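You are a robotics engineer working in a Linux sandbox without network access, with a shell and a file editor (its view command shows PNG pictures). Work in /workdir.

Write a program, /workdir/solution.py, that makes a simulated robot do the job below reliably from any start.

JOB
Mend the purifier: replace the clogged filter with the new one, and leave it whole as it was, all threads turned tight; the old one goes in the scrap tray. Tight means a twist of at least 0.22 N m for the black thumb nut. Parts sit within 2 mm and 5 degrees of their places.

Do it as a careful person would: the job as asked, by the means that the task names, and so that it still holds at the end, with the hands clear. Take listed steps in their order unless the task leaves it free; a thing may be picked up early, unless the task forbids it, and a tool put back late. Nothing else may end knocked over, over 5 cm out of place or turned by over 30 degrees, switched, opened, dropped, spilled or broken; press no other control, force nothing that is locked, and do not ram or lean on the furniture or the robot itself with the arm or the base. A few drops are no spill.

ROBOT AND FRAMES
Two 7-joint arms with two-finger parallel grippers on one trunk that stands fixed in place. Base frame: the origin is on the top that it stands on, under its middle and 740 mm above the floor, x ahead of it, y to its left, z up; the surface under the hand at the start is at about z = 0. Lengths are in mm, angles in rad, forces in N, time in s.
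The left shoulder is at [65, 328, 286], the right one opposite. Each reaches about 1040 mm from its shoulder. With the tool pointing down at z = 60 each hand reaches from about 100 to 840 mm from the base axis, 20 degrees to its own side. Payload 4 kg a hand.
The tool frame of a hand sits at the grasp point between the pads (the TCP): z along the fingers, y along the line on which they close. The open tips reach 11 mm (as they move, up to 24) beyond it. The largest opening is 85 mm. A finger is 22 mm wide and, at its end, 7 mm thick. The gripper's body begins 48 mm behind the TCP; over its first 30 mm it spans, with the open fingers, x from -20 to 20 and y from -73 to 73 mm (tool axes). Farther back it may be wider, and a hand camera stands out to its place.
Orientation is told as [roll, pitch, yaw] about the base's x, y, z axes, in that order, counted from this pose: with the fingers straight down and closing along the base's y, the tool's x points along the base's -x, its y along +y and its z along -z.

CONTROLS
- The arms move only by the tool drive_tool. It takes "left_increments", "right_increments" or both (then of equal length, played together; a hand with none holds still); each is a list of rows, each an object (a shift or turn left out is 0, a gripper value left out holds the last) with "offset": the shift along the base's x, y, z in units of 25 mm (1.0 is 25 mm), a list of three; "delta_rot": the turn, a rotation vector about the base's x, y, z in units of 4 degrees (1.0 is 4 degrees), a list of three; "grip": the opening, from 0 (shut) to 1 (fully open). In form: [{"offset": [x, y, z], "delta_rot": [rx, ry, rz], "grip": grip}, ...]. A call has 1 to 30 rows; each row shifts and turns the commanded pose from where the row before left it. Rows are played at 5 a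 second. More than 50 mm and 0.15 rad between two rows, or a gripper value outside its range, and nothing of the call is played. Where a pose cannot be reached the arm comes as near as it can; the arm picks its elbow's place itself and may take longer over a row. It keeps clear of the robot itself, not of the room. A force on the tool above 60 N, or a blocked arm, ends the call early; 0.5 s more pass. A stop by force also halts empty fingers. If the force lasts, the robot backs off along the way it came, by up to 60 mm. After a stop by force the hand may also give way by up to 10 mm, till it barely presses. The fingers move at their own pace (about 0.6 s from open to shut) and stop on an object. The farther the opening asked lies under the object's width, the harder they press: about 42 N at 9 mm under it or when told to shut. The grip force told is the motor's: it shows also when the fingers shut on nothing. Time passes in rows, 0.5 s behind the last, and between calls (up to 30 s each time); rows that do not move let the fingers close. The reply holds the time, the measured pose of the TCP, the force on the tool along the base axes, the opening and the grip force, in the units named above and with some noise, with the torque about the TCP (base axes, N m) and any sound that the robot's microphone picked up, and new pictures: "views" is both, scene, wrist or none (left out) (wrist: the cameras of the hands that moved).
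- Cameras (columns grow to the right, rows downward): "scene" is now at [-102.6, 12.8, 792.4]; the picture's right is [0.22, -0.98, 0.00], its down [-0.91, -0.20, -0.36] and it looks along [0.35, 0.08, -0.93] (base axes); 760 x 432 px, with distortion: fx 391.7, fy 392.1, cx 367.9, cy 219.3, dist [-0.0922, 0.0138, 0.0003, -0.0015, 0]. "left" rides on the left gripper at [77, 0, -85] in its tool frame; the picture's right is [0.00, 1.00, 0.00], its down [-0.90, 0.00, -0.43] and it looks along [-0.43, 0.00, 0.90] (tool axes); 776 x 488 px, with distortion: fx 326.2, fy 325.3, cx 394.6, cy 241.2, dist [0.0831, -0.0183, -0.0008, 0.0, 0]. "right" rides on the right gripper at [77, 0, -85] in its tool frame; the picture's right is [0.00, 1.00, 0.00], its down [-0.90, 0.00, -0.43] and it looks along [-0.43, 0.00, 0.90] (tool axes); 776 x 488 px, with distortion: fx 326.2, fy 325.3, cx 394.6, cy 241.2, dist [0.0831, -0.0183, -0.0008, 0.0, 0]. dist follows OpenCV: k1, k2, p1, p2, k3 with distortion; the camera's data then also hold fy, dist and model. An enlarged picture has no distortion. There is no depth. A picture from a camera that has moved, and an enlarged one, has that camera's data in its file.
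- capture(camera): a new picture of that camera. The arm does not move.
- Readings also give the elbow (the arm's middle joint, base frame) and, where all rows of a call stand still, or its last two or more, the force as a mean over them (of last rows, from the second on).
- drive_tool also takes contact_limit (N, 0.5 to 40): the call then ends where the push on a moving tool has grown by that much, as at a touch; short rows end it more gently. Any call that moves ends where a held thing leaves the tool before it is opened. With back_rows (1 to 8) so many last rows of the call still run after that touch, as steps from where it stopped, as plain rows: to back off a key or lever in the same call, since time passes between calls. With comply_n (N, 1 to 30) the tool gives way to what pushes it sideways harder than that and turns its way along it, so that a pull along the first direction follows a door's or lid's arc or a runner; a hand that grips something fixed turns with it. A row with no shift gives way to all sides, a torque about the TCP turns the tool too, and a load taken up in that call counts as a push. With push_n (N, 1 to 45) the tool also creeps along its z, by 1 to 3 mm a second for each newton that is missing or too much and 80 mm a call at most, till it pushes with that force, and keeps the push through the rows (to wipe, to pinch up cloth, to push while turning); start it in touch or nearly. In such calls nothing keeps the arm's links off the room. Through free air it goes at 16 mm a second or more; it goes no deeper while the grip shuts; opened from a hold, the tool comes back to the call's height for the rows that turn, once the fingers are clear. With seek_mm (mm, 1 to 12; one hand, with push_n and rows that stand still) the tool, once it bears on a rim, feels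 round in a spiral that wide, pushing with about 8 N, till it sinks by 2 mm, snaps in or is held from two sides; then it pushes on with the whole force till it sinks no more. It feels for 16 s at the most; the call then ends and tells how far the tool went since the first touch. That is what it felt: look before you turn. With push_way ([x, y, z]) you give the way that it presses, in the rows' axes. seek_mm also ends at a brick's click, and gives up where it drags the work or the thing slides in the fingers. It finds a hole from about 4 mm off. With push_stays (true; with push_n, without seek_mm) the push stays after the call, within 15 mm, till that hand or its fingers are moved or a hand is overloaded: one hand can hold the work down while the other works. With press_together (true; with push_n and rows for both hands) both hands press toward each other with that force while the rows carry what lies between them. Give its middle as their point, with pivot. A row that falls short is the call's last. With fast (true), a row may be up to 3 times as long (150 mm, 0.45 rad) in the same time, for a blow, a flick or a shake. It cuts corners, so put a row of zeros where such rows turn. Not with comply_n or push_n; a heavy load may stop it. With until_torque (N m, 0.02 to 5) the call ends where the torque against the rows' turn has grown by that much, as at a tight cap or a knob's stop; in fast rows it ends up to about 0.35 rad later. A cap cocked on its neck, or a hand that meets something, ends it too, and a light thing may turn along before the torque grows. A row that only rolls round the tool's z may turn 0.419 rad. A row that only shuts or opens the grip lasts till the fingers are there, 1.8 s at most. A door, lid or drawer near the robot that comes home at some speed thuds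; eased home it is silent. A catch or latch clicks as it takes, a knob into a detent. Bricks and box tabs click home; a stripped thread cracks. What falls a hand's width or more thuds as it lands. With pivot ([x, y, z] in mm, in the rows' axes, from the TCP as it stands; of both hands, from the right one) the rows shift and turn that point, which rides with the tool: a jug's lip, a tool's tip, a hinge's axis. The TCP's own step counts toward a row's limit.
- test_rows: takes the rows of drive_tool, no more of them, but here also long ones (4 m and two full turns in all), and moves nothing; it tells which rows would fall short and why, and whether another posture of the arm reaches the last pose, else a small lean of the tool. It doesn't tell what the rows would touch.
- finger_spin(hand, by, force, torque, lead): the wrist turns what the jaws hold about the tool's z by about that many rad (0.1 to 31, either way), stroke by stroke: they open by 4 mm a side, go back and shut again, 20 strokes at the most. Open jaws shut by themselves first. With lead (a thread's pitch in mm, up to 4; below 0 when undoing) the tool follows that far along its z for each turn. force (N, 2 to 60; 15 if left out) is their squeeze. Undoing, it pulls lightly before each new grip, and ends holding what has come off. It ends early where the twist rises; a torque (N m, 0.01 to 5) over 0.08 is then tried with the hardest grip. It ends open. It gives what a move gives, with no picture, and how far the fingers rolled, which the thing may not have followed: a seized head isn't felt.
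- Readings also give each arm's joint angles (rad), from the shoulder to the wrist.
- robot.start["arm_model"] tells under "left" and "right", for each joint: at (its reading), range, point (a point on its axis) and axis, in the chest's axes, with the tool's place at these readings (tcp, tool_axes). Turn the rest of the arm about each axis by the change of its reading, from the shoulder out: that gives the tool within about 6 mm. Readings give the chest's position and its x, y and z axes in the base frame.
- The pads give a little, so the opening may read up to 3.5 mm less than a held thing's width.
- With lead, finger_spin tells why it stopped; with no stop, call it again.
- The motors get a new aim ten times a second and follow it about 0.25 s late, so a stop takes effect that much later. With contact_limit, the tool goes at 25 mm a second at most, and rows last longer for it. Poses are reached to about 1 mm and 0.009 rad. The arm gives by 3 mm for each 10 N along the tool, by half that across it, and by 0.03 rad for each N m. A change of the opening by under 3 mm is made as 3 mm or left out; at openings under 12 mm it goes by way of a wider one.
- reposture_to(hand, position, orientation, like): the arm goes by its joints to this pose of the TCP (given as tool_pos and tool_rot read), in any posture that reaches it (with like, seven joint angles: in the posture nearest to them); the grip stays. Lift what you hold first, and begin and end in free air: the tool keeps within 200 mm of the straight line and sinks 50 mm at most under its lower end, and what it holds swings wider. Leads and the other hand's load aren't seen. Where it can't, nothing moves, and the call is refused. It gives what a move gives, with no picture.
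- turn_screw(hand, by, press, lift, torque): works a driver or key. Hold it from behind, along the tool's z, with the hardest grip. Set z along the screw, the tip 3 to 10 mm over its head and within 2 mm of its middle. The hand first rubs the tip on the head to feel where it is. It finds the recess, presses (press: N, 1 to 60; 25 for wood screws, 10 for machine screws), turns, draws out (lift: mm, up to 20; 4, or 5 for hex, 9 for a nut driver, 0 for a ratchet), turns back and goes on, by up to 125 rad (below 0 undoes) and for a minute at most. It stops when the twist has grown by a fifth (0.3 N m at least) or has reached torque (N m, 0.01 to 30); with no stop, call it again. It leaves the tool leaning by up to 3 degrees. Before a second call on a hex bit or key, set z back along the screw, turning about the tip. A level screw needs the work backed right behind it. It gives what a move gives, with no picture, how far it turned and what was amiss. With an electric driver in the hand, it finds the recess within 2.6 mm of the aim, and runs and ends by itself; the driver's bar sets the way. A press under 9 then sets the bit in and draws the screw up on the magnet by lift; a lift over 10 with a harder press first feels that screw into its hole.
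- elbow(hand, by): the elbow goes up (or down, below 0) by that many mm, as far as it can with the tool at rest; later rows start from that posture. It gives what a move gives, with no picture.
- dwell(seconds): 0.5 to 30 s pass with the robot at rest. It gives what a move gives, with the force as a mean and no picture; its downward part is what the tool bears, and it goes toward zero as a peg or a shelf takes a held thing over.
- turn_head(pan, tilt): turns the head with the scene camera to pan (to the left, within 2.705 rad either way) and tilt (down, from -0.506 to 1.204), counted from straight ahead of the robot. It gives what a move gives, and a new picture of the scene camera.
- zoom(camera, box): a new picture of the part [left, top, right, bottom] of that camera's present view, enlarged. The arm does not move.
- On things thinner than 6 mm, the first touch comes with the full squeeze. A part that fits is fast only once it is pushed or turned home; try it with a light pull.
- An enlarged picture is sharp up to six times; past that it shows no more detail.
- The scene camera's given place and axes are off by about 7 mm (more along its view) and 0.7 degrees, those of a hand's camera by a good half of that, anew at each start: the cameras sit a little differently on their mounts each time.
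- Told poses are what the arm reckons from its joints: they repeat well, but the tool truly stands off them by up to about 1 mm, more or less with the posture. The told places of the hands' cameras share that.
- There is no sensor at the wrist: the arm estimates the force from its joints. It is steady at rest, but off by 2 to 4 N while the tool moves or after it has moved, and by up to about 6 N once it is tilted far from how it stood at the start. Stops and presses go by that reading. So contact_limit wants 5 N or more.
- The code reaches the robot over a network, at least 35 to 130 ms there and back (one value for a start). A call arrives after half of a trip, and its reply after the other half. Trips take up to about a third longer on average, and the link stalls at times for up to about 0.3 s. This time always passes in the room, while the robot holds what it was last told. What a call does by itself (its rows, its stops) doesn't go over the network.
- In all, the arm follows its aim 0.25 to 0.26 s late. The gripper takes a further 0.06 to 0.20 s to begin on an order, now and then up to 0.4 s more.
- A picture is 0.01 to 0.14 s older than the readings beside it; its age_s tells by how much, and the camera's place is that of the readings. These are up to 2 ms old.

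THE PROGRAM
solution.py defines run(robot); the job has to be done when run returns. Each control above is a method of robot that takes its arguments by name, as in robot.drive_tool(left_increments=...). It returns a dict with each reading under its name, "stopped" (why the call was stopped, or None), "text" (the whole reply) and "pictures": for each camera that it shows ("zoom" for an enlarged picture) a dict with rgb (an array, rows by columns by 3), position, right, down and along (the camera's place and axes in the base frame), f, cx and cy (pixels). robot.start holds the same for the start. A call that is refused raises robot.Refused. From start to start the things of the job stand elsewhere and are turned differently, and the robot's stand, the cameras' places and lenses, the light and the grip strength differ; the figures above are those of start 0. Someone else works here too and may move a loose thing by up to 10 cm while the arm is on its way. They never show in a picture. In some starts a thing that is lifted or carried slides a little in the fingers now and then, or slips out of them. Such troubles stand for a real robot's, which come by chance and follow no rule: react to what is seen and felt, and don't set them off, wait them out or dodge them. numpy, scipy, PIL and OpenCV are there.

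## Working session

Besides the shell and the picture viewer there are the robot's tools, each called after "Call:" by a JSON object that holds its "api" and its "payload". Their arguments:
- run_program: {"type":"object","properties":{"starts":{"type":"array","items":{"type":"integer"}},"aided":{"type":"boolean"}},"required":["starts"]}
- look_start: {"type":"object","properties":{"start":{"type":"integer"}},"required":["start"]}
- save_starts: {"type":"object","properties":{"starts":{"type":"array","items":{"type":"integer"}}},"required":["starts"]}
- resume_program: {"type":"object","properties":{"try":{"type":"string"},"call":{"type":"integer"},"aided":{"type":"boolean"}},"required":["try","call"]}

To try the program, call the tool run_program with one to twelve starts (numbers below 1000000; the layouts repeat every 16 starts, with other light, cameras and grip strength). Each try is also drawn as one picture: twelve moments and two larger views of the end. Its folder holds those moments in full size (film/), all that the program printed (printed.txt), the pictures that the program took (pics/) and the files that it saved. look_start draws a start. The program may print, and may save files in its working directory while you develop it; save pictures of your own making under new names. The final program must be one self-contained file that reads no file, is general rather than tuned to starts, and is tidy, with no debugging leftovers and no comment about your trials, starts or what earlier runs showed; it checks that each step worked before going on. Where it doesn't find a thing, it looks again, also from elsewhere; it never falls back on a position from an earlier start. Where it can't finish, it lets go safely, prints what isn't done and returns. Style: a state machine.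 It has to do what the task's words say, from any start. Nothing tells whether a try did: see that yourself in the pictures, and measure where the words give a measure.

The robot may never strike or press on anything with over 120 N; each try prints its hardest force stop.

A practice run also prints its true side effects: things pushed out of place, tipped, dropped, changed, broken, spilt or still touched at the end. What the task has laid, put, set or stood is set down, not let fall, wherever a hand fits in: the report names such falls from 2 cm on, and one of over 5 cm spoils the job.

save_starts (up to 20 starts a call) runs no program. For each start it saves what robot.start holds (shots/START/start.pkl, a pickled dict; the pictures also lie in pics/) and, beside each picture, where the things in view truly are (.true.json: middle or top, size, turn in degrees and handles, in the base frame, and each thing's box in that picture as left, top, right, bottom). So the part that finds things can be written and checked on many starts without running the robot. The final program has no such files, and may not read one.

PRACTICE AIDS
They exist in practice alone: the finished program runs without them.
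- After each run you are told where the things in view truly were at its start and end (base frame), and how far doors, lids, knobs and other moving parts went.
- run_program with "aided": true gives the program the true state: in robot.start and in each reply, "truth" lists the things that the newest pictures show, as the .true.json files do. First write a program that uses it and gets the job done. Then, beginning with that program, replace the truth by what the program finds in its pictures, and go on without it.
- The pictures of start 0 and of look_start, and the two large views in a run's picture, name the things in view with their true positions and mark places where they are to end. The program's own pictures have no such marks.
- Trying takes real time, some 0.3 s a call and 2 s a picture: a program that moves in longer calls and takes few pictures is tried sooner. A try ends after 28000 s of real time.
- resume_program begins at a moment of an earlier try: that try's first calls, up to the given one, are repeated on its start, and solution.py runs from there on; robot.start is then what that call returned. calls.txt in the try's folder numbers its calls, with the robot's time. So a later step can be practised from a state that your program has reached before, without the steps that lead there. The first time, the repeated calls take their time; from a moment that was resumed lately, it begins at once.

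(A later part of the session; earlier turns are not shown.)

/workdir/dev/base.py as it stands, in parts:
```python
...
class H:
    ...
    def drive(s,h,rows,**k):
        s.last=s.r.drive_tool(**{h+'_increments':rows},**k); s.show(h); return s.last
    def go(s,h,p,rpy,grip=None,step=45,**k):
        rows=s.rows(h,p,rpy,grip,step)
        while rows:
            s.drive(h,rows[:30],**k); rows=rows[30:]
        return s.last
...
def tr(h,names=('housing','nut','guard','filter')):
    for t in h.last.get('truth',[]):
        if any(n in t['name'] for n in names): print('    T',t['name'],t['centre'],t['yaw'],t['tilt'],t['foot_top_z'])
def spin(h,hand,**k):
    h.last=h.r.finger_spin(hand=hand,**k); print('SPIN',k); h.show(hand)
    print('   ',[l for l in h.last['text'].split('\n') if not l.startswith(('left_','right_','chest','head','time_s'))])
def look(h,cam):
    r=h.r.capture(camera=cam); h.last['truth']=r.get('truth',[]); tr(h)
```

View /workdir/pics/a.png

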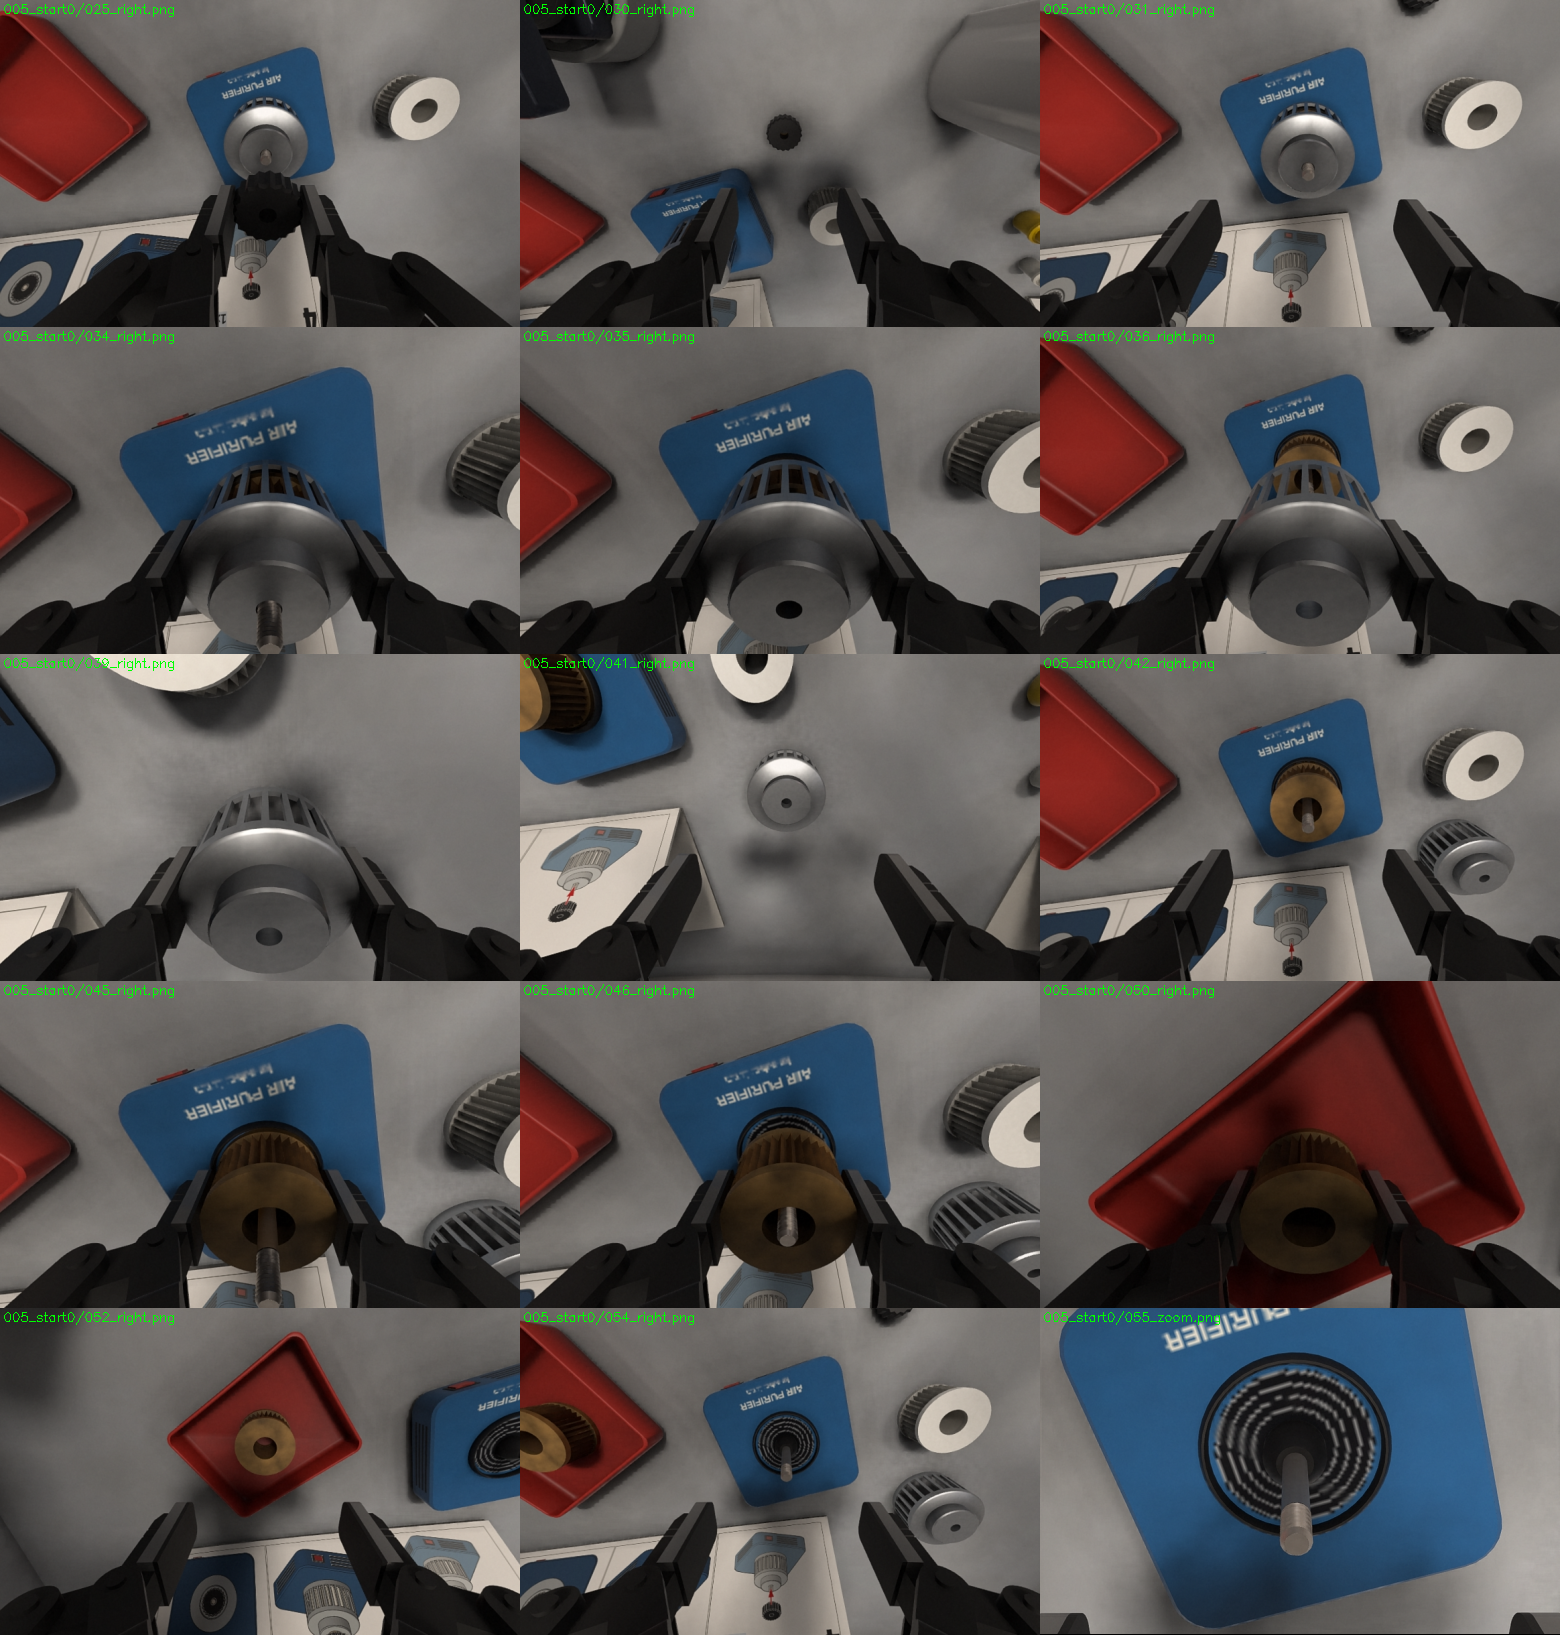

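```bash
cd /workdir; tail -2 runs/005_start0/calls.txt; cat >> dev/base.py <<'E'
def settle(h,R,p,Y,n=3):
    for i in range(n):
        h.go(R,p,Y)
E
cat dev/base.py > solution.py; cat >> solution.py <<'E'
def run(robot):
    h=H(robot); R='right'
    h.last=robot.dwell(seconds=0.5)
    c=np.array([230,61.7,0.]); Y=[0,0,0]
    n=np.array([110.6,149.8,0.]); g=np.array([310,229.6,0.]); f=np.array([209,206,0.])
    h.go(R,f+[0,0,150],Y,grip=0.9,views='wrist'); tr(h,['new'])
    h.go(R,f+[0,0,32],Y,step=15); print('settle'); settle(h,R,f+[0,0,32],Y)
    h.drive(R,[{'grip':0.55}],views='wrist'); tr(h,['new'])
    h.go(R,f+[0,0,160],Y); h.go(R,c+[0,0,160],Y); h.go(R,c+[0,0,140],Y,step=5,views='wrist')
    h.go(R,c+[0,0,60],Y,step=5,contact_limit=8,views='wrist'); tr(h,['new','hous'])
    h.drive(R,[{'grip':0.85}]); h.go(R,c+[0,0,160],Y,step=15,views='wrist'); tr(h,['new','hous'])
    h.go(R,g+[0,0,160],Y,grip=1); h.go(R,g+[0,0,32],Y,step=15); settle(h,R,g+[0,0,32],Y,1)
    h.drive(R,[{'grip':0.0}],views='wrist'); tr(h,['guard'])
    h.go(R,g+[0,0,160],Y); h.go(R,c+[0,0,160],Y); h.go(R,c+[0,0,140],Y,step=5,views='wrist')
    h.go(R,c+[0,0,60],Y,step=5,contact_limit=8,views='wrist'); tr(h,['guard','hous'])
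    h.drive(R,[{'grip':1}]); h.go(R,c+[0,0,160],Y,step=15,views='wrist'); tr(h,['guard','hous'])
    h.go(R,n+[0,0,160],Y,grip=0.65); h.go(R,n+[0,0,26],Y,step=15); settle(h,R,n+[0,0,26],Y,1)
    h.drive(R,[{'grip':0.0}],views='wrist'); tr(h,['nut'])
    h.go(R,n+[0,0,160],Y); h.go(R,c+[0,0,160],Y); h.go(R,c+[0,0,134],Y,step=5,views='wrist')
    h.go(R,c+[0,0,115],Y,step=2,contact_limit=6,views='wrist'); tr(h,['nut','hous'])
    for i in range(6):
        spin(h,R,by=25,force=20,lead=1.25,torque=0.3); look(h,R)
        if h.last['stopped']: break
E
```

```text
42 267.5 s drive_tool
43 267.6 s zoom
```

Call:
{"api": "resume_program", "payload": {"try": "005_start0", "call": 42, "aided": true}}

```text
start 0: the program ran to its end; ended at 499 s after 37 calls; force stops 0; side effects: none; picture: runs/006_start0/film.png
truly, at the start (base frame, mm): blue purifier housing middle [230.0, 61.0, 51.0], turned -73.0 degrees; new filter middle [209.0, 206.0, 20.0], turned 58.0 degrees; steel filter guard middle [230.0, 61.0, 62.0], turned -73.0 degrees; black thumb nut middle [230.0, 61.0, 99.0], turned -73.0 degrees; clogged filter middle [230.0, 61.0, 54.0], turned -73.0 degrees; scrap top [226.0, -160.0, 4.0], turned -54.0 degrees; leaflet middle [462.0, -80.0, 133.0], turned -82.0 degrees; small white push button middle [303.0, 480.0, 18.0], turned -90.0 degrees; scrap tray middle [226.0, -160.0, 18.0], turned -54.0 degrees; yellow push button middle [228.0, 445.0, 18.0], turned -90.0 degrees; leaflet middle [466.0, 720.0, 133.0], turned -90.0 degrees
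truly, at the end (base frame, mm): blue purifier housing middle [229.0, 62.0, 51.0], turned -75.0 degrees; new filter middle [229.0, 62.0, 54.0], turned 56.0 degrees; steel filter guard middle [230.0, 63.0, 62.0], turned -75.0 degrees; black thumb nut middle [229.0, 62.0, 99.0], turned -96.0 degrees; clogged filter middle [227.0, -160.0, 24.0], turned -73.0 degrees; scrap top [226.0, -160.0, 4.0], turned -54.0 degrees; scrap tray middle [226.0, -160.0, 18.0], turned -54.0 degrees; leaflet middle [462.0, -80.0, 133.0], turned -82.0 degrees; small white push button middle [303.0, 480.0, 18.0], turned -90.0 degrees; yellow push button middle [228.0, 445.0, 18.0], turned -90.0 degrees; leaflet middle [466.0, 720.0, 133.0], turned -90.0 degrees
-0.004, 0.0] F [0.6, 0.0, 0.4] M [-0.11, 0.09, 0.06] gap 35.3 41.4 q [0.627, 0.641, -0.813, 1.812, 0.572, 0.941, 1.449] stop None
t 321.3 right [229.6, 61.7, 124.1] [-0.007, -0.002, -0.002] F [1.3, -1.9, 1.5] M [0.25, 0.1, 0.11] gap 34.6 42.1 q [0.637, 0.658, -0.801, 1.819, 0.585, 0.927, 1.436] stop stopped in row 8 (right hand): the force on the tool changed by as much as was asked; the commanded pose now lies on the row's line, as far along as the tool got
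    T blue purifier housing [230.0, 62.0, 51.0] -73.0 0 [0.0, 102.0]
    T black thumb nut [230.0, 62.0, 107.0] -75.0 0 [97.0, 116.0]
SPIN {'by': 25, 'force': 20, 'lead': 1.25, 'torque': 0.3}
t 387.4 right [230.1, 61.0, 121.4] [0.009, 0.002, 0.867] F [0.1, -1.4, -0.3] M [0.19, 0.07, 0.05] gap 52.1 0.0 q [1.573, 0.557, 0.611, 1.868, -0.428, 0.848, -3.018] stop None
    ['fingers rolled: 17.977', 'strokes: 6']
    T blue purifier housing [230.0, 62.0, 51.0] -73.0 0 [0.0, 102.0]
    T new filter [230.0, 62.0, 54.0] 58.0 0 [34.0, 74.0]
    T steel filter guard [230.0, 62.0, 62.0] -73.0 0 [34.0, 90.0]
    T black thumb nut [230.0, 62.0, 103.0] -25.0 0 [94.0, 112.0]
    T clogged filter [227.0, -160.0, 24.0] -73.0 0 [4.0, 44.0]
SPIN {'by': 25, 'force': 20, 'lead': 1.25, 'torque': 0.3}
t 447.3 right [229.9, 62.6, 120.2] [-0.012, -0.002, 0.869] F [1.6, -2.3, -0.3] M [0.24, 0.2, 0.03] gap 52.1 0.1 q [1.593, 0.564, 0.618, 1.864, -0.41, 0.845, -3.044] stop None
    ['fingers rolled: 12.566', 'strokes: 5']
    T blue purifier housing [230.0, 62.0, 51.0] -73.0 0 [0.0, 102.0]
    T new filter [229.0, 62.0, 54.0] 58.0 0 [34.0, 74.0]
    T steel filter guard [230.0, 63.0, 62.0] -73.0 0 [34.0, 90.0]
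    T black thumb nut [230.0, 62.0, 101.0] -25.0 0 [91.0, 110.0]
    T clogged filter [227.0, -160.0, 24.0] -73.0 0 [4.0, 44.0]
SPIN {'by': 25, 'force': 20, 'lead': 1.25, 'torque': 0.3}
t 499.0 right [228.6, 61.9, 118.7] [0.011, 0.004, -2.466] F [1.3, -0.9, -0.8] M [0.04, 0.07, 0.02] gap 52.1 0.0 q [1.037, 0.525, -0.188, 1.845, 0.148, 0.789, -0.63] stop the twist at the wrist rose to the torque asked for
    ['fingers rolled: 7.418', 'strokes: 5', 'stopped: the twist at the wrist rose to the torque asked for']
    T blue purifier housing [229.0, 62.0, 51.0] -75.0 0 [0.0, 102.0]
    T new filter [229.0, 62.0, 54.0] 56.0 0 [34.0, 74.0]
    T steel filter guard [230.0, 63.0, 62.0] -75.0 0 [34.0, 90.0]
    T black thumb nut [229.0, 62.0, 99.0] -96.0 0 [90.0, 108.0]
    T clogged filter [227.0, -160.0, 24.0] -73.0 0 [4.0, 44.0]
```

```bash
cd /workdir; cut -c1-135 runs/006_start0/printed.txt | sed -e 's/ q \[.*//' | head -48; tail -12 runs/006_start0/calls.txt
```

```text
t 270.7 right [209.1, 205.6, 151.0] [0.003, -0.001, 0.0] F [0.7, -2.3, -0.2] M [0.35, -0.01, 0.06] gap 76.9 0.0
    T new filter [209.0, 206.0, 20.0] 58.0 0 [0.0, 40.0]
t 272.9 right [209.2, 207.2, 31.1] [0.0, 0.0, 0.002] F [0.7, -1.1, 1.8] M [0.0, -0.04, 0.05] gap 76.9 0.0
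settle
t 274.5 right [208.3, 206.0, 31.4] [0.002, 0.0, 0.002] F [1.3, -1.1, 1.6] M [-0.03, 0.09, 0.06] gap 76.9 0.0
t 275.2 right [209.4, 206.3, 32.4] [0.002, 0.0, 0.002] F [0.6, -1.9, 0.8] M [0.04, 0.01, 0.03] gap 76.9 0.1
t 276.0 right [209.4, 206.3, 32.3] [0.002, 0.0, 0.002] F [0.6, -2.1, 0.5] M [0.07, 0.01, 0.03] gap 76.9 0.0
t 277.2 right [209.3, 205.8, 32.3] [0.002, 0.0, 0.002] F [-0.8, -0.7, 0.6] M [-0.01, -0.21, 0.15] gap 55.1 33.1
    T new filter [208.0, 206.0, 20.0] 58.0 0 [0.0, 40.0]
t 278.4 right [208.8, 205.7, 160.5] [-0.002, 0.0, -0.007] F [1.5, -0.6, -0.5] M [0.01, 0.06, 0.09] gap 55.1 32.8
t 280.5 right [229.8, 62.6, 159.4] [-0.005, 0.0, 0.002] F [1.0, -1.3, -0.2] M [0.17, 0.17, -0.02] gap 55.1 33.1
t 281.9 right [230.2, 62.0, 139.7] [0.002, 0.004, 0.002] F [0.6, -1.3, 1.5] M [0.12, -0.14, 0.17] gap 55.1 33.3
t 285.9 right [230.7, 61.5, 66.3] [0.002, 0.0, 0.002] F [1.2, -2.1, 1.7] M [0.07, -0.14, 0.14] gap 55.1 32.6
    T blue purifier housing [230.0, 62.0, 51.0] -73.0 0 [0.0, 102.0]
    T new filter [230.0, 62.0, 54.0] 58.0 0 [34.0, 74.0]
t 287.9 right [230.4, 61.7, 66.2] [0.002, 0.0, 0.002] F [0.6, -1.6, 1.0] M [0.06, -0.06, 0.12] gap 71.9 0.1
t 289.8 right [229.3, 60.5, 160.5] [-0.003, -0.003, -0.005] F [1.4, 0.0, -1.3] M [-0.07, 0.21, -0.12] gap 71.9 0.1
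    T blue purifier housing [230.0, 62.0, 51.0] -73.0 0 [0.0, 102.0]
    T new filter [230.0, 62.0, 54.0] 58.0 0 [34.0, 74.0]
t 291.4 right [309.6, 229.4, 159.5] [-0.002, 0.007, 0.005] F [-0.1, -2.3, -0.1] M [0.21, -0.15, 0.19] gap 85.1 0.0
t 293.8 right [309.7, 230.1, 31.1] [0.0, -0.003, -0.005] F [0.9, -1.5, 0.9] M [0.24, 0.1, 0.02] gap 85.1 0.1
t 294.6 right [310.0, 229.3, 33.0] [0.002, -0.005, 0.004] F [0.4, -1.4, 0.5] M [0.25, 0.02, -0.04] gap 85.1 0.1
t 296.3 right [309.9, 229.2, 32.9] [0.002, -0.005, 0.004] F [0.8, -1.8, 1.0] M [0.38, 0.04, -0.08] gap 69.6 41.7
    T steel filter guard [310.0, 229.0, 28.0] -73.0 0 [0.0, 56.0]
t 297.5 right [309.9, 229.1, 160.1] [-0.003, 0.0, -0.003] F [1.5, -1.7, -2.2] M [0.17, 0.19, -0.06] gap 69.6 41.7
t 299.8 right [230.4, 63.4, 160.2] [0.0, 0.002, -0.004] F [0.7, -1.2, -1.1] M [0.06, 0.1, 0.0] gap 69.6 41.2
t 301.4 right [230.4, 61.2, 139.6] [0.0, 0.0, 0.005] F [0.2, -1.0, -0.1] M [0.13, -0.02, 0.14] gap 69.6 41.6
t 305.3 right [229.8, 61.9, 66.8] [0.0, 0.0, 0.0] F [0.6, -1.1, 0.9] M [0.07, 0.11, 0.12] gap 69.6 41.2
    T blue purifier housing [230.0, 62.0, 51.0] -73.0 0 [0.0, 102.0]
    T steel filter guard [230.0, 62.0, 62.0] -73.0 0 [34.0, 90.0]
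t 307.0 right [230.0, 60.9, 66.8] [0.0, 0.0, 0.0] F [0.6, 0.0, 0.4] M [-0.08, 0.16, 0.07] gap 85.1 0.2
t 309.0 right [230.3, 61.4, 160.3] [0.002, 0.0, 0.0] F [0.6, -0.7, -1.7] M [0.02, 0.1, 0.03] gap 85.1 0.1
    T blue purifier housing [230.0, 62.0, 51.0] -73.0 0 [0.0, 102.0]
    T steel filter guard [230.0, 62.0, 62.0] -73.0 0 [34.0, 90.0]
t 310.4 right [110.3, 150.4, 159.0] [-0.002, -0.002, -0.002] F [0.9, -1.2, 0.6] M [0.04, 0.1, -0.02] gap 55.1 0.1
t 312.8 right [110.0, 148.5, 25.6] [0.0, 0.0, 0.002] F [1.0, -0.3, 1.6] M [0.05, 0.06, 0.17] gap 55.1 0.0
t 313.6 right [110.9, 151.0, 27.1] [0.002, 0.0, 0.0] F [0.4, -1.5, 0.1] M [0.26, -0.04, 0.16] gap 55.1 0.0
t 314.7 right [110.9, 150.8, 27.0] [0.002, 0.0, 0.0] F [0.2, -1.6, 0.3] M [0.27, -0.08, 0.15] gap 35.3 41.7
    T black thumb nut [111.0, 151.0, 10.0] -75.0 2 [0.0, 20.0]
t 315.9 right [110.4, 149.1, 159.6] [0.002, 0.0, 0.0] F [1.7, -1.2, -0.3] M [0.22, 0.23, 0.03] gap 35.3 42.1
t 317.3 right [229.9, 61.4, 160.1] [0.0, 0.005, 0.0] F [0.1, -0.6, 0.0] M [-0.03, -0.01, -0.02] gap 35.3 41.8
t 319.1 right [230.0, 62.8, 134.2] [0.0, -0.004, 0.0] F [0.6, 0.0, 0.4] M [-0.11, 0.09, 0.06] gap 35.3 41.4
t 321.3 right [229.6, 61.7, 124.1] [-0.007, -0.002, -0.002] F [1.3, -1.9, 1.5] M [0.25, 0.1, 0.11] gap 34.6 42.1
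    T blue purifier housing [230.0, 62.0, 51.0] -73.0 0 [0.0, 102.0]
    T black thumb nut [230.0, 62.0, 107.0] -75.0 0 [97.0, 116.0]
SPIN {'by': 25, 'force': 20, 'lead': 1.25, 'torque': 0.3}
t 387.4 right [230.1, 61.0, 121.4] [0.009, 0.002, 0.867] F [0.1, -1.4, -0.3] M [0.19, 0.07, 0.05] gap 52.1 0.0
    ['fingers rolled: 17.977', 'strokes: 6']
68 313.6 s drive_tool
69 314.7 s drive_tool
70 315.9 s drive_tool
71 317.3 s drive_tool
72 319.1 s drive_tool
73 321.3 s drive_tool
74 387.4 s finger_spin
75 387.4 s capture
76 447.3 s finger_spin
77 447.3 s capture
78 499.0 s finger_spin
79 499.1 s capture
```

```bash
cd /workdir; cat dev/base.py > solution.py; cat >> solution.py <<'E'
def run(robot):
    h=H(robot); R='right'
    def st(tag):
        l=h.last; r=robot.capture(camera=R); T={t['name'][:9]:(t['yaw'],t['centre']) for t in r['truth'] if 'nut' in t['name'] or 'hous' in t['name']}
        print(tag,l['right_tool_pos'],round(math.degrees(l['right_tool_rot'][2]),1),'F',l['right_contact_force'],'M',l['right_moment'],l['right_finger_gap'],T,l['stopped'])
    def d(rows,**k): h.last=robot.drive_tool(right_increments=rows,**k)
    d([{}]*3); st('open')
    d([{'grip':0}]); d([{}]*3); st('shut')
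    for i in range(8):
        d([{'delta_rot':[0,0,-0.25]}]+[{}]*2); st('cw')
    for i in range(14):
        d([{'delta_rot':[0,0,0.5]}]+[{}]*2); st('ccw')
    for i in range(3):
        d([{'delta_rot':[0,0,1.5]}]+[{}]*2); st('ccw')
    d([{}]*5,push_n=20); st('push')
    for i in range(26):
        d([{'delta_rot':[0,0,-0.5 if i>3 else -1.5]}]+[{}]*2,push_n=20); st('cw')
E
```

```text
(no output)
```

Call:
{"api": "resume_program", "payload": {"try": "006_start0", "call": 79, "aided": true}}

```text
start 0: the program ran to its end; ended at 570 s after 109 calls; force stops 0; side effects: ft guard is still touched; ft nut is still touched; picture: runs/007_start0/film.png
truly, at the start (base frame, mm): blue purifier housing middle [230.0, 61.0, 51.0], turned -73.0 degrees; new filter middle [209.0, 206.0, 20.0], turned 58.0 degrees; steel filter guard middle [230.0, 61.0, 62.0], turned -73.0 degrees; black thumb nut middle [230.0, 61.0, 99.0], turned -73.0 degrees; clogged filter middle [230.0, 61.0, 54.0], turned -73.0 degrees; scrap top [226.0, -160.0, 4.0], turned -54.0 degrees; leaflet middle [462.0, -80.0, 133.0], turned -82.0 degrees; small white push button middle [303.0, 480.0, 18.0], turned -90.0 degrees; scrap tray middle [226.0, -160.0, 18.0], turned -54.0 degrees; yellow push button middle [228.0, 445.0, 18.0], turned -90.0 degrees; leaflet middle [466.0, 720.0, 133.0], turned -90.0 degrees
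truly, at the end (base frame, mm): blue purifier housing middle [229.0, 63.0, 51.0], turned -76.0 degrees; new filter middle [229.0, 63.0, 54.0], turned 55.0 degrees; steel filter guard middle [230.0, 63.0, 62.0], turned -77.0 degrees; black thumb nut middle [229.0, 63.0, 99.0], turned -115.0 degrees; clogged filter middle [227.0, -160.0, 24.0], turned -73.0 degrees; scrap top [226.0, -160.0, 4.0], turned -54.0 degrees; scrap tray middle [226.0, -160.0, 18.0], turned -54.0 degrees; leaflet middle [462.0, -80.0, 133.0], turned -82.0 degrees; small white push button middle [303.0, 480.0, 18.0], turned -90.0 degrees; yellow push button middle [228.0, 445.0, 18.0], turned -90.0 degrees; leaflet middle [466.0, 720.0, 133.0], turned -90.0 degrees
 0.3] 34.6 {'blue puri': (-76.0, [229.0, 63.0, 51.0]), 'black thu': (-96.0, [229.0, 63.0, 99.0])} None
cw [228.8, 62.7, 117.1] -144.9 F [-2.1, -5.9, 20.7] M [-0.2, 0.34, 0.39] 34.6 {'blue puri': (-76.0, [229.0, 63.0, 51.0]), 'black thu': (-98.0, [229.0, 63.0, 99.0])} None
cw [228.9, 62.7, 117.0] -146.7 F [-1.1, -6.2, 21.6] M [-0.1, 0.15, 0.53] 34.6 {'blue puri': (-76.0, [229.0, 63.0, 51.0]), 'black thu': (-100.0, [229.0, 63.0, 99.0])} None
cw [228.8, 62.8, 116.9] -148.6 F [-1.7, -6.5, 20.7] M [-0.12, 0.04, 0.46] 35.3 {'blue puri': (-76.0, [229.0, 63.0, 51.0]), 'black thu': (-101.0, [229.0, 63.0, 99.0])} None
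cw [228.8, 62.8, 116.8] -150.4 F [-1.8, -6.2, 22.1] M [-0.04, 0.14, 0.39] 35.3 {'blue puri': (-76.0, [229.0, 63.0, 51.0]), 'black thu': (-103.0, [229.0, 63.0, 99.0])} None
cw [228.9, 63.0, 116.4] -152.4 F [-2.4, -6.1, 20.7] M [0.05, -0.02, 0.34] 35.3 {'blue puri': (-76.0, [229.0, 63.0, 51.0]), 'black thu': (-105.0, [229.0, 63.0, 99.0])} None
cw [229.0, 63.0, 116.2] -154.5 F [-1.4, -6.1, 19.0] M [0.13, 0.02, 0.47] 35.3 {'blue puri': (-76.0, [229.0, 63.0, 51.0]), 'black thu': (-106.0, [229.0, 63.0, 99.0])} None
cw [229.1, 63.2, 115.9] -156.2 F [-0.7, -5.8, 19.3] M [0.08, 0.12, 0.41] 35.3 {'blue puri': (-76.0, [229.0, 63.0, 51.0]), 'black thu': (-107.0, [229.0, 63.0, 99.0])} None
cw [229.5, 63.0, 115.0] -158.7 F [-0.2, -4.6, 17.2] M [0.04, -0.09, 0.36] 35.6 {'blue puri': (-76.0, [229.0, 63.0, 51.0]), 'black thu': (-107.0, [229.0, 63.0, 99.0])} None
cw [229.6, 63.2, 113.7] -160.8 F [0.2, -4.3, 19.0] M [-0.1, -0.01, 0.42] 35.6 {'blue puri': (-76.0, [229.0, 63.0, 51.0]), 'black thu': (-107.0, [229.0, 63.0, 99.0])} None
cw [229.9, 63.0, 113.1] -162.8 F [-0.3, -5.6, 18.7] M [0.19, -0.07, 0.23] 35.6 {'blue puri': (-76.0, [229.0, 63.0, 51.0]), 'black thu': (-108.0, [229.0, 63.0, 99.0])} None
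cw [229.8, 63.0, 112.9] -164.9 F [-1.1, -6.1, 19.8] M [0.34, -0.08, 0.27] 35.6 {'blue puri': (-76.0, [229.0, 63.0, 51.0]), 'black thu': (-109.0, [229.0, 63.0, 99.0])} None
cw [229.8, 63.0, 112.8] -167.1 F [0.2, -4.2, 19.1] M [0.06, 0.12, 0.22] 35.6 {'blue puri': (-76.0, [229.0, 63.0, 51.0]), 'black thu': (-111.0, [229.0, 63.0, 99.0])} None
cw [229.9, 63.0, 112.8] -168.9 F [-0.1, -4.8, 19.1] M [0.21, 0.05, 0.34] 35.6 {'blue puri': (-76.0, [229.0, 63.0, 51.0]), 'black thu': (-113.0, [229.0, 63.0, 99.0])} None
cw [229.9, 62.9, 112.8] -171.0 F [0.9, -4.3, 19.4] M [0.02, 0.31, 0.36] 35.6 {'blue puri': (-76.0, [229.0, 63.0, 51.0]), 'black thu': (-115.0, [229.0, 63.0, 99.0])} None
```

```bash
cd /workdir; sed -e "s/'blue puri': //; s/'black thu': //" runs/007_start0/printed.txt | head -42 | cut -c1-150
```

```text
open [228.5, 61.8, 118.8] -141.3 F [1.2, -1.0, -0.6] M [0.06, 0.07, 0.03] 52.1 {(-75.0, [229.0, 62.0, 51.0]), (-96.0, [229.0, 62.0, 99.0])} None
shut [228.6, 61.8, 118.8] -141.3 F [1.1, -3.2, 1.3] M [0.38, 0.11, 0.02] 34.6 {(-75.0, [229.0, 62.0, 51.0]), (-96.0, [229.0, 62.0, 99.0])} None
cw [228.6, 61.6, 118.8] -142.0 F [1.4, -2.1, 0.7] M [0.03, 0.18, 0.11] 34.6 {(-75.0, [229.0, 62.0, 51.0]), (-97.0, [229.0, 62.0, 99.0])} None
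cw [228.7, 61.6, 118.8] -142.9 F [0.3, -1.6, 0.4] M [0.19, 0.2, 0.3] 34.6 {(-75.0, [229.0, 62.0, 51.0]), (-98.0, [229.0, 62.0, 99.0])} None
cw [228.8, 61.5, 118.8] -144.0 F [1.0, -1.0, 0.6] M [-0.13, -0.09, 0.26] 34.6 {(-76.0, [230.0, 62.0, 51.0]), (-98.0, [230.0, 62.0, 99.0])} None
cw [228.6, 61.4, 118.7] -145.1 F [1.5, -2.4, 1.1] M [0.26, 0.23, 0.21] 34.6 {(-76.0, [229.0, 62.0, 51.0]), (-99.0, [229.0, 62.0, 99.0])} None
cw [228.7, 61.3, 118.7] -145.9 F [0.7, -0.4, 0.0] M [-0.07, 0.01, 0.16] 34.6 {(-76.0, [230.0, 62.0, 51.0]), (-100.0, [230.0, 62.0, 99.0])} None
cw [228.5, 61.4, 118.7] -146.8 F [1.6, -3.2, 0.0] M [0.32, 0.51, -0.05] 34.6 {(-77.0, [229.0, 62.0, 51.0]), (-101.0, [229.0, 62.0, 99.0])} None
cw [229.0, 61.4, 118.6] -148.2 F [1.4, -1.4, 0.2] M [0.21, 0.29, 0.1] 34.6 {(-78.0, [230.0, 62.0, 51.0]), (-102.0, [230.0, 62.0, 99.0])} None
cw [228.6, 61.6, 118.5] -148.9 F [1.7, -3.3, 0.8] M [0.17, 0.4, 0.18] 34.6 {(-78.0, [229.0, 62.0, 51.0]), (-103.0, [229.0, 62.0, 99.0])} None
ccw [228.8, 61.7, 118.5] -147.7 F [2.0, -1.6, -0.2] M [0.39, 0.4, -0.23] 34.6 {(-78.0, [229.0, 62.0, 51.0]), (-102.0, [229.0, 62.0, 99.0])} None
ccw [229.0, 61.9, 118.5] -145.8 F [-0.5, -0.1, 1.1] M [-0.22, -0.13, 0.09] 34.6 {(-78.0, [229.0, 62.0, 51.0]), (-101.0, [229.0, 62.0, 99.0])} None
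ccw [228.9, 62.4, 118.4] -143.4 F [3.6, -1.4, 0.1] M [0.57, 0.62, -0.17] 34.6 {(-77.0, [230.0, 63.0, 51.0]), (-98.0, [230.0, 63.0, 99.0])} None
ccw [229.2, 62.8, 118.4] -141.4 F [-0.4, 0.7, -0.3] M [0.15, -0.12, 0.09] 34.6 {(-77.0, [230.0, 63.0, 51.0]), (-96.0, [230.0, 63.0, 99.0])} None
ccw [228.8, 62.9, 118.4] -139.7 F [-0.1, 0.9, 0.8] M [0.17, -0.01, -0.19] 34.6 {(-76.0, [230.0, 63.0, 51.0]), (-95.0, [230.0, 63.0, 99.0])} None
ccw [228.7, 62.7, 118.4] -137.8 F [0.0, 1.5, 0.0] M [0.16, -0.01, -0.08] 34.6 {(-76.0, [229.0, 63.0, 51.0]), (-93.0, [229.0, 63.0, 99.0])} None
ccw [228.6, 62.5, 118.4] -135.5 F [0.0, -1.2, 1.4] M [0.34, 0.22, -0.27] 34.6 {(-76.0, [229.0, 63.0, 51.0]), (-91.0, [229.0, 63.0, 99.0])} None
ccw [228.6, 62.5, 118.4] -133.7 F [0.1, 0.0, 1.4] M [0.04, 0.17, -0.09] 34.6 {(-76.0, [229.0, 63.0, 51.0]), (-89.0, [229.0, 63.0, 99.0])} None
ccw [228.6, 62.5, 118.4] -131.6 F [1.1, -1.9, 0.6] M [0.29, 0.28, -0.14] 34.6 {(-76.0, [229.0, 63.0, 51.0]), (-87.0, [229.0, 63.0, 99.0])} None
ccw [228.6, 62.5, 118.4] -129.6 F [0.1, -1.8, 0.7] M [0.27, 0.03, -0.14] 34.6 {(-76.0, [229.0, 63.0, 51.0]), (-85.0, [229.0, 63.0, 99.0])} None
ccw [228.7, 62.4, 118.4] -127.7 F [1.4, -0.7, -0.8] M [0.14, 0.15, -0.1] 34.6 {(-76.0, [229.0, 63.0, 51.0]), (-83.0, [229.0, 63.0, 99.0])} None
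ccw [228.7, 62.4, 118.4] -125.7 F [1.3, -0.2, 0.7] M [0.09, 0.18, -0.09] 34.6 {(-76.0, [229.0, 63.0, 51.0]), (-81.0, [229.0, 63.0, 99.0])} None
ccw [228.7, 62.4, 118.4] -123.6 F [2.0, -0.9, 0.9] M [-0.01, 0.2, -0.12] 34.6 {(-76.0, [229.0, 63.0, 51.0]), (-79.0, [229.0, 63.0, 99.0])} None
ccw [228.7, 62.4, 118.4] -121.7 F [0.4, -2.0, 0.5] M [0.21, -0.02, 0.03] 34.6 {(-76.0, [229.0, 63.0, 51.0]), (-77.0, [229.0, 63.0, 99.0])} None
ccw [228.8, 62.3, 118.4] -115.4 F [1.3, -1.9, 0.7] M [0.26, 0.22, -0.05] 34.6 {(-76.0, [229.0, 63.0, 51.0]), (-71.0, [229.0, 63.0, 99.0])} None
ccw [228.9, 62.3, 118.5] -109.6 F [0.4, -1.2, 0.4] M [0.11, 0.02, -0.05] 34.6 {(-76.0, [229.0, 63.0, 51.0]), (-65.0, [229.0, 63.0, 99.0])} None
ccw [228.9, 62.2, 118.5] -103.3 F [1.5, -1.1, 0.7] M [0.25, 0.2, -0.02] 34.6 {(-76.0, [229.0, 63.0, 51.0]), (-58.0, [229.0, 63.0, 99.0])} None
push [228.9, 62.2, 118.4] -103.3 F [-0.7, -7.0, 19.9] M [0.18, 0.32, -0.05] 34.6 {(-76.0, [229.0, 63.0, 51.0]), (-58.0, [229.0, 63.0, 99.0])} None
cw [228.8, 62.3, 118.3] -109.1 F [-1.1, -6.2, 19.6] M [-0.03, 0.34, 0.04] 34.6 {(-76.0, [229.0, 63.0, 51.0]), (-64.0, [229.0, 63.0, 99.0])} None
cw [228.8, 62.3, 118.3] -115.3 F [-0.1, -6.4, 19.9] M [0.07, 0.44, 0.16] 34.6 {(-76.0, [229.0, 63.0, 51.0]), (-71.0, [229.0, 63.0, 99.0])} None
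cw [228.7, 62.5, 118.2] -121.3 F [-1.0, -6.7, 19.5] M [0.14, 0.25, 0.08] 34.6 {(-76.0, [229.0, 63.0, 51.0]), (-76.0, [229.0, 63.0, 99.0])} None
cw [228.8, 62.5, 118.1] -127.1 F [-2.2, -6.1, 19.4] M [-0.14, 0.17, 0.23] 34.6 {(-76.0, [229.0, 63.0, 51.0]), (-82.0, [229.0, 63.0, 99.0])} None
cw [228.7, 62.5, 118.0] -129.0 F [-1.3, -6.8, 20.1] M [-0.2, 0.27, 0.04] 34.6 {(-76.0, [229.0, 63.0, 51.0]), (-84.0, [229.0, 63.0, 99.0])} None
cw [228.7, 62.5, 118.0] -130.9 F [-1.9, -7.1, 19.6] M [-0.08, 0.22, 0.14] 34.6 {(-76.0, [229.0, 63.0, 51.0]), (-86.0, [229.0, 63.0, 99.0])} None
cw [228.7, 62.6, 118.0] -133.1 F [-2.6, -7.0, 21.1] M [0.08, 0.15, 0.09] 34.6 {(-76.0, [229.0, 63.0, 51.0]), (-88.0, [229.0, 63.0, 99.0])} None
cw [228.7, 62.7, 117.9] -134.8 F [-2.5, -6.6, 21.2] M [0.13, 0.16, 0.04] 34.6 {(-76.0, [229.0, 63.0, 51.0]), (-89.0, [229.0, 63.0, 99.0])} None
cw [228.6, 62.7, 117.8] -137.1 F [-2.1, -5.6, 20.1] M [0.01, 0.25, 0.26] 34.6 {(-76.0, [229.0, 63.0, 51.0]), (-91.0, [229.0, 63.0, 99.0])} None
cw [228.7, 62.8, 117.6] -139.1 F [-1.2, -5.6, 21.3] M [-0.05, 0.2, 0.28] 34.6 {(-76.0, [229.0, 63.0, 51.0]), (-93.0, [229.0, 63.0, 99.0])} None
cw [228.8, 62.7, 117.5] -140.6 F [-1.4, -6.0, 20.4] M [0.04, 0.26, 0.18] 34.6 {(-76.0, [229.0, 63.0, 51.0]), (-95.0, [229.0, 63.0, 99.0])} None
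cw [228.7, 62.6, 117.3] -142.7 F [-1.0, -4.8, 18.9] M [0.02, 0.41, 0.3] 34.6 {(-76.0, [229.0, 63.0, 51.0]), (-96.0, [229.0, 63.0, 99.0])} None
cw [228.8, 62.7, 117.1] -144.9 F [-2.1, -5.9, 20.7] M [-0.2, 0.34, 0.39] 34.6 {(-76.0, [229.0, 63.0, 51.0]), (-98.0, [229.0, 63.0, 99.0])} None
cw [228.9, 62.7, 117.0] -146.7 F [-1.1, -6.2, 21.6] M [-0.1, 0.15, 0.53] 34.6 {(-76.0, [229.0, 63.0, 51.0]), (-100.0, [229.0, 63.0, 99.0])} None
```

```bash
cd /workdir; cat dev/base.py > solution.py; cat >> solution.py <<'E'
def run(robot):
    h=H(robot); R='right'
    def st(tag):
        l=h.last; ms=[robot.dwell(seconds=0.5)['right_moment'][2] for i in range(4)]
        r=robot.capture(camera=R); T=[t['yaw'] for t in r['truth'] if 'nut' in t['name'] or 'hous' in t['name']]
        print(tag,l['right_tool_pos'][2],round(math.degrees(l['right_tool_rot'][2]),1),'Fz',l['right_contact_force'][2],'M',l['right_moment'][2],ms,l['right_finger_gap'],T,T[1]-T[0],[x for x in l['text'].split('\n') if not x.startswith(('left_','right','chest','head','time_s'))])
    def d(rows,**k): h.last=robot.drive_tool(right_increments=rows,**k)
    d([{'offset':[0,0,-2/25]}]+[{}]*2); st('open')
    d([{'grip':0}]); d([{}]*3); st('shut')
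    d([{}]*5,push_n=12); st('push')
    for i in range(14):
        d([{'delta_rot':[0,0,-0.5]}]*2+[{}]*2,push_n=12); st('cw')
    for i in range(16):
        d([{'delta_rot':[0,0,0.5]}]*2+[{}]*2,push_n=12); st('ccw')
E
```

```text
(no output)
```

Call:
{"api": "resume_program", "payload": {"try": "006_start0", "call": 79, "aided": true}}

```text
start 0: the program ran to its end; ended at 691 s after 199 calls; force stops 0; side effects: ft guard is still touched; ft nut is still touched; picture: runs/008_start0/film.png
truly, at the start (base frame, mm): blue purifier housing middle [230.0, 61.0, 51.0], turned -73.0 degrees; new filter middle [209.0, 206.0, 20.0], turned 58.0 degrees; steel filter guard middle [230.0, 61.0, 62.0], turned -73.0 degrees; black thumb nut middle [230.0, 61.0, 99.0], turned -73.0 degrees; clogged filter middle [230.0, 61.0, 54.0], turned -73.0 degrees; scrap top [226.0, -160.0, 4.0], turned -54.0 degrees; leaflet middle [462.0, -80.0, 133.0], turned -82.0 degrees; small white push button middle [303.0, 480.0, 18.0], turned -90.0 degrees; scrap tray middle [226.0, -160.0, 18.0], turned -54.0 degrees; yellow push button middle [228.0, 445.0, 18.0], turned -90.0 degrees; leaflet middle [466.0, 720.0, 133.0], turned -90.0 degrees
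truly, at the end (base frame, mm): blue purifier housing middle [230.0, 63.0, 51.0], turned -75.0 degrees; new filter middle [230.0, 63.0, 54.0], turned 56.0 degrees; steel filter guard middle [231.0, 63.0, 62.0], turned -75.0 degrees; black thumb nut middle [230.0, 63.0, 99.0], turned -65.0 degrees; clogged filter middle [227.0, -160.0, 24.0], turned -73.0 degrees; scrap top [226.0, -160.0, 4.0], turned -54.0 degrees; scrap tray middle [226.0, -160.0, 18.0], turned -54.0 degrees; leaflet middle [462.0, -80.0, 133.0], turned -82.0 degrees; small white push button middle [303.0, 480.0, 18.0], turned -90.0 degrees; yellow push button middle [228.0, 445.0, 18.0], turned -90.0 degrees; leaflet middle [466.0, 720.0, 133.0], turned -90.0 degrees
0.44 [0.13, -0.04, -0.06, 0.1] 34.6 [-75.0, -103.0] -28.0 []
cw 116.2 -152.3 Fz 11.1 M 0.43 [0.34, 0.23, 0.26, 0.12] 34.6 [-75.0, -106.0] -31.0 []
cw 115.5 -156.2 Fz 11.4 M 0.54 [0.33, 0.38, 0.43, 0.4] 34.6 [-75.0, -110.0] -35.0 []
cw 115.0 -160.1 Fz 13.1 M 0.88 [0.76, 0.67, 0.65, 0.43] 35.3 [-75.0, -112.0] -37.0 []
cw 114.2 -164.5 Fz 11.6 M 0.72 [0.4, 0.38, 0.47, 0.38] 35.6 [-75.0, -113.0] -38.0 []
cw 113.1 -168.3 Fz 12.2 M 0.54 [0.54, 0.42, 0.29, 0.28] 35.6 [-75.0, -114.0] -39.0 []
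cw 112.9 -173.0 Fz 10.6 M 0.3 [0.19, 0.16, 0.16, 0.16] 35.6 [-75.0, -118.0] -43.0 []
cw 112.9 -176.5 Fz 11.8 M 0.36 [0.23, 0.19, 0.18, 0.19] 35.6 [-75.0, -122.0] -47.0 []
cw 112.9 179.6 Fz 12.5 M 0.28 [0.18, 0.16, 0.15, 0.14] 35.6 [-75.0, -125.0] -50.0 []
cw 113.0 175.4 Fz 12.3 M 0.28 [0.18, 0.16, 0.15, 0.14] 35.6 [-75.0, -127.0] -52.0 []
cw 112.9 171.5 Fz 11.8 M 0.24 [0.1, 0.1, 0.04, 0.07] 36.0 [-75.0, -129.0] -54.0 []
cw 112.9 167.3 Fz 12.9 M 0.23 [0.14, 0.13, 0.09, 0.05] 35.6 [-75.0, -129.0] -54.0 []
cw 112.9 163.4 Fz 11.6 M 0.18 [0.15, 0.13, 0.13, 0.12] 35.6 [-75.0, -130.0] -55.0 []
ccw 112.9 166.2 Fz 12.1 M -0.29 [-0.18, -0.17, -0.15, -0.14] 35.6 [-75.0, -127.0] -52.0 []
ccw 112.9 170.2 Fz 11.7 M -0.27 [-0.16, -0.13, -0.12, -0.12] 35.6 [-75.0, -123.0] -48.0 []
ccw 113.0 174.2 Fz 13.5 M -0.31 [-0.21, -0.19, -0.18, -0.18] 35.6 [-75.0, -119.0] -44.0 []
ccw 112.9 178.1 Fz 12.6 M -0.17 [-0.08, -0.09, -0.05, -0.04] 35.6 [-75.0, -115.0] -40.0 []
ccw 112.9 -177.8 Fz 12.7 M -0.23 [-0.15, -0.13, -0.12, -0.12] 35.6 [-75.0, -111.0] -36.0 []
ccw 112.9 -173.6 Fz 12.5 M -0.07 [0.0, 0.0, 0.02, 0.01] 35.6 [-75.0, -107.0] -32.0 []
ccw 113.0 -169.6 Fz 11.5 M -0.2 [-0.12, -0.1, -0.09, -0.09] 35.6 [-75.0, -103.0] -28.0 []
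ccw 113.0 -165.6 Fz 12.1 M -0.14 [-0.09, -0.07, -0.03, -0.04] 35.6 [-75.0, -99.0] -24.0 []
ccw 113.0 -161.7 Fz 12.8 M -0.02 [0.02, -0.01, 0.03, 0.04] 35.6 [-75.0, -95.0] -20.0 []
ccw 113.0 -157.5 Fz 13.0 M -0.15 [-0.13, -0.05, -0.06, -0.06] 35.6 [-75.0, -90.0] -15.0 []
ccw 112.8 -153.7 Fz 11.3 M -0.1 [-0.02, -0.05, 0.0, 0.05] 35.6 [-75.0, -86.0] -11.0 []
ccw 112.8 -149.5 Fz 13.6 M 0.05 [0.04, 0.06, 0.07, 0.12] 35.6 [-75.0, -82.0] -7.0 []
ccw 112.8 -145.4 Fz 12.9 M 0.04 [0.07, 0.09, 0.04, 0.03] 35.6 [-75.0, -78.0] -3.0 []
ccw 112.8 -141.5 Fz 14.0 M -0.02 [0.02, 0.01, 0.01, 0.04] 35.6 [-75.0, -74.0] 1.0 []
ccw 112.8 -137.6 Fz 12.5 M 0.16 [0.16, 0.17, 0.2, 0.19] 35.6 [-75.0, -69.0] 6.0 []
ccw 112.8 -133.7 Fz 11.3 M -0.05 [-0.02, -0.03, -0.04, -0.01] 35.6 [-75.0, -65.0] 10.0 []
```

```bash
cd /workdir; cat runs/008_start0/printed.txt | cut -c1-190
```

```text
open 116.6 -141.3 Fz 0.7 M 0.1 [0.09, 0.08, 0.09, 0.09] 52.1 [-75.0, -96.0] -21.0 []
shut 116.7 -141.3 Fz 0.2 M -0.16 [-0.03, -0.2, 0.19, 0.17] 34.6 [-75.0, -96.0] -21.0 []
push 116.7 -141.2 Fz 12.2 M -0.03 [-0.14, -0.03, 0.15, -0.06] 34.6 [-75.0, -96.0] -21.0 []
cw 116.5 -144.5 Fz 13.3 M 0.23 [0.3, 0.07, 0.0, 0.08] 34.6 [-75.0, -100.0] -25.0 []
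cw 116.3 -148.5 Fz 12.5 M 0.44 [0.13, -0.04, -0.06, 0.1] 34.6 [-75.0, -103.0] -28.0 []
cw 116.2 -152.3 Fz 11.1 M 0.43 [0.34, 0.23, 0.26, 0.12] 34.6 [-75.0, -106.0] -31.0 []
cw 115.5 -156.2 Fz 11.4 M 0.54 [0.33, 0.38, 0.43, 0.4] 34.6 [-75.0, -110.0] -35.0 []
cw 115.0 -160.1 Fz 13.1 M 0.88 [0.76, 0.67, 0.65, 0.43] 35.3 [-75.0, -112.0] -37.0 []
cw 114.2 -164.5 Fz 11.6 M 0.72 [0.4, 0.38, 0.47, 0.38] 35.6 [-75.0, -113.0] -38.0 []
cw 113.1 -168.3 Fz 12.2 M 0.54 [0.54, 0.42, 0.29, 0.28] 35.6 [-75.0, -114.0] -39.0 []
cw 112.9 -173.0 Fz 10.6 M 0.3 [0.19, 0.16, 0.16, 0.16] 35.6 [-75.0, -118.0] -43.0 []
cw 112.9 -176.5 Fz 11.8 M 0.36 [0.23, 0.19, 0.18, 0.19] 35.6 [-75.0, -122.0] -47.0 []
cw 112.9 179.6 Fz 12.5 M 0.28 [0.18, 0.16, 0.15, 0.14] 35.6 [-75.0, -125.0] -50.0 []
cw 113.0 175.4 Fz 12.3 M 0.28 [0.18, 0.16, 0.15, 0.14] 35.6 [-75.0, -127.0] -52.0 []
cw 112.9 171.5 Fz 11.8 M 0.24 [0.1, 0.1, 0.04, 0.07] 36.0 [-75.0, -129.0] -54.0 []
cw 112.9 167.3 Fz 12.9 M 0.23 [0.14, 0.13, 0.09, 0.05] 35.6 [-75.0, -129.0] -54.0 []
cw 112.9 163.4 Fz 11.6 M 0.18 [0.15, 0.13, 0.13, 0.12] 35.6 [-75.0, -130.0] -55.0 []
ccw 112.9 166.2 Fz 12.1 M -0.29 [-0.18, -0.17, -0.15, -0.14] 35.6 [-75.0, -127.0] -52.0 []
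ccw 112.9 170.2 Fz 11.7 M -0.27 [-0.16, -0.13, -0.12, -0.12] 35.6 [-75.0, -123.0] -48.0 []
ccw 113.0 174.2 Fz 13.5 M -0.31 [-0.21, -0.19, -0.18, -0.18] 35.6 [-75.0, -119.0] -44.0 []
ccw 112.9 178.1 Fz 12.6 M -0.17 [-0.08, -0.09, -0.05, -0.04] 35.6 [-75.0, -115.0] -40.0 []
ccw 112.9 -177.8 Fz 12.7 M -0.23 [-0.15, -0.13, -0.12, -0.12] 35.6 [-75.0, -111.0] -36.0 []
ccw 112.9 -173.6 Fz 12.5 M -0.07 [0.0, 0.0, 0.02, 0.01] 35.6 [-75.0, -107.0] -32.0 []
ccw 113.0 -169.6 Fz 11.5 M -0.2 [-0.12, -0.1, -0.09, -0.09] 35.6 [-75.0, -103.0] -28.0 []
ccw 113.0 -165.6 Fz 12.1 M -0.14 [-0.09, -0.07, -0.03, -0.04] 35.6 [-75.0, -99.0] -24.0 []
ccw 113.0 -161.7 Fz 12.8 M -0.02 [0.02, -0.01, 0.03, 0.04] 35.6 [-75.0, -95.0] -20.0 []
ccw 113.0 -157.5 Fz 13.0 M -0.15 [-0.13, -0.05, -0.06, -0.06] 35.6 [-75.0, -90.0] -15.0 []
ccw 112.8 -153.7 Fz 11.3 M -0.1 [-0.02, -0.05, 0.0, 0.05] 35.6 [-75.0, -86.0] -11.0 []
ccw 112.8 -149.5 Fz 13.6 M 0.05 [0.04, 0.06, 0.07, 0.12] 35.6 [-75.0, -82.0] -7.0 []
ccw 112.8 -145.4 Fz 12.9 M 0.04 [0.07, 0.09, 0.04, 0.03] 35.6 [-75.0, -78.0] -3.0 []
ccw 112.8 -141.5 Fz 14.0 M -0.02 [0.02, 0.01, 0.01, 0.04] 35.6 [-75.0, -74.0] 1.0 []
ccw 112.8 -137.6 Fz 12.5 M 0.16 [0.16, 0.17, 0.2, 0.19] 35.6 [-75.0, -69.0] 6.0 []
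ccw 112.8 -133.7 Fz 11.3 M -0.05 [-0.02, -0.03, -0.04, -0.01] 35.6 [-75.0, -65.0] 10.0 []
```

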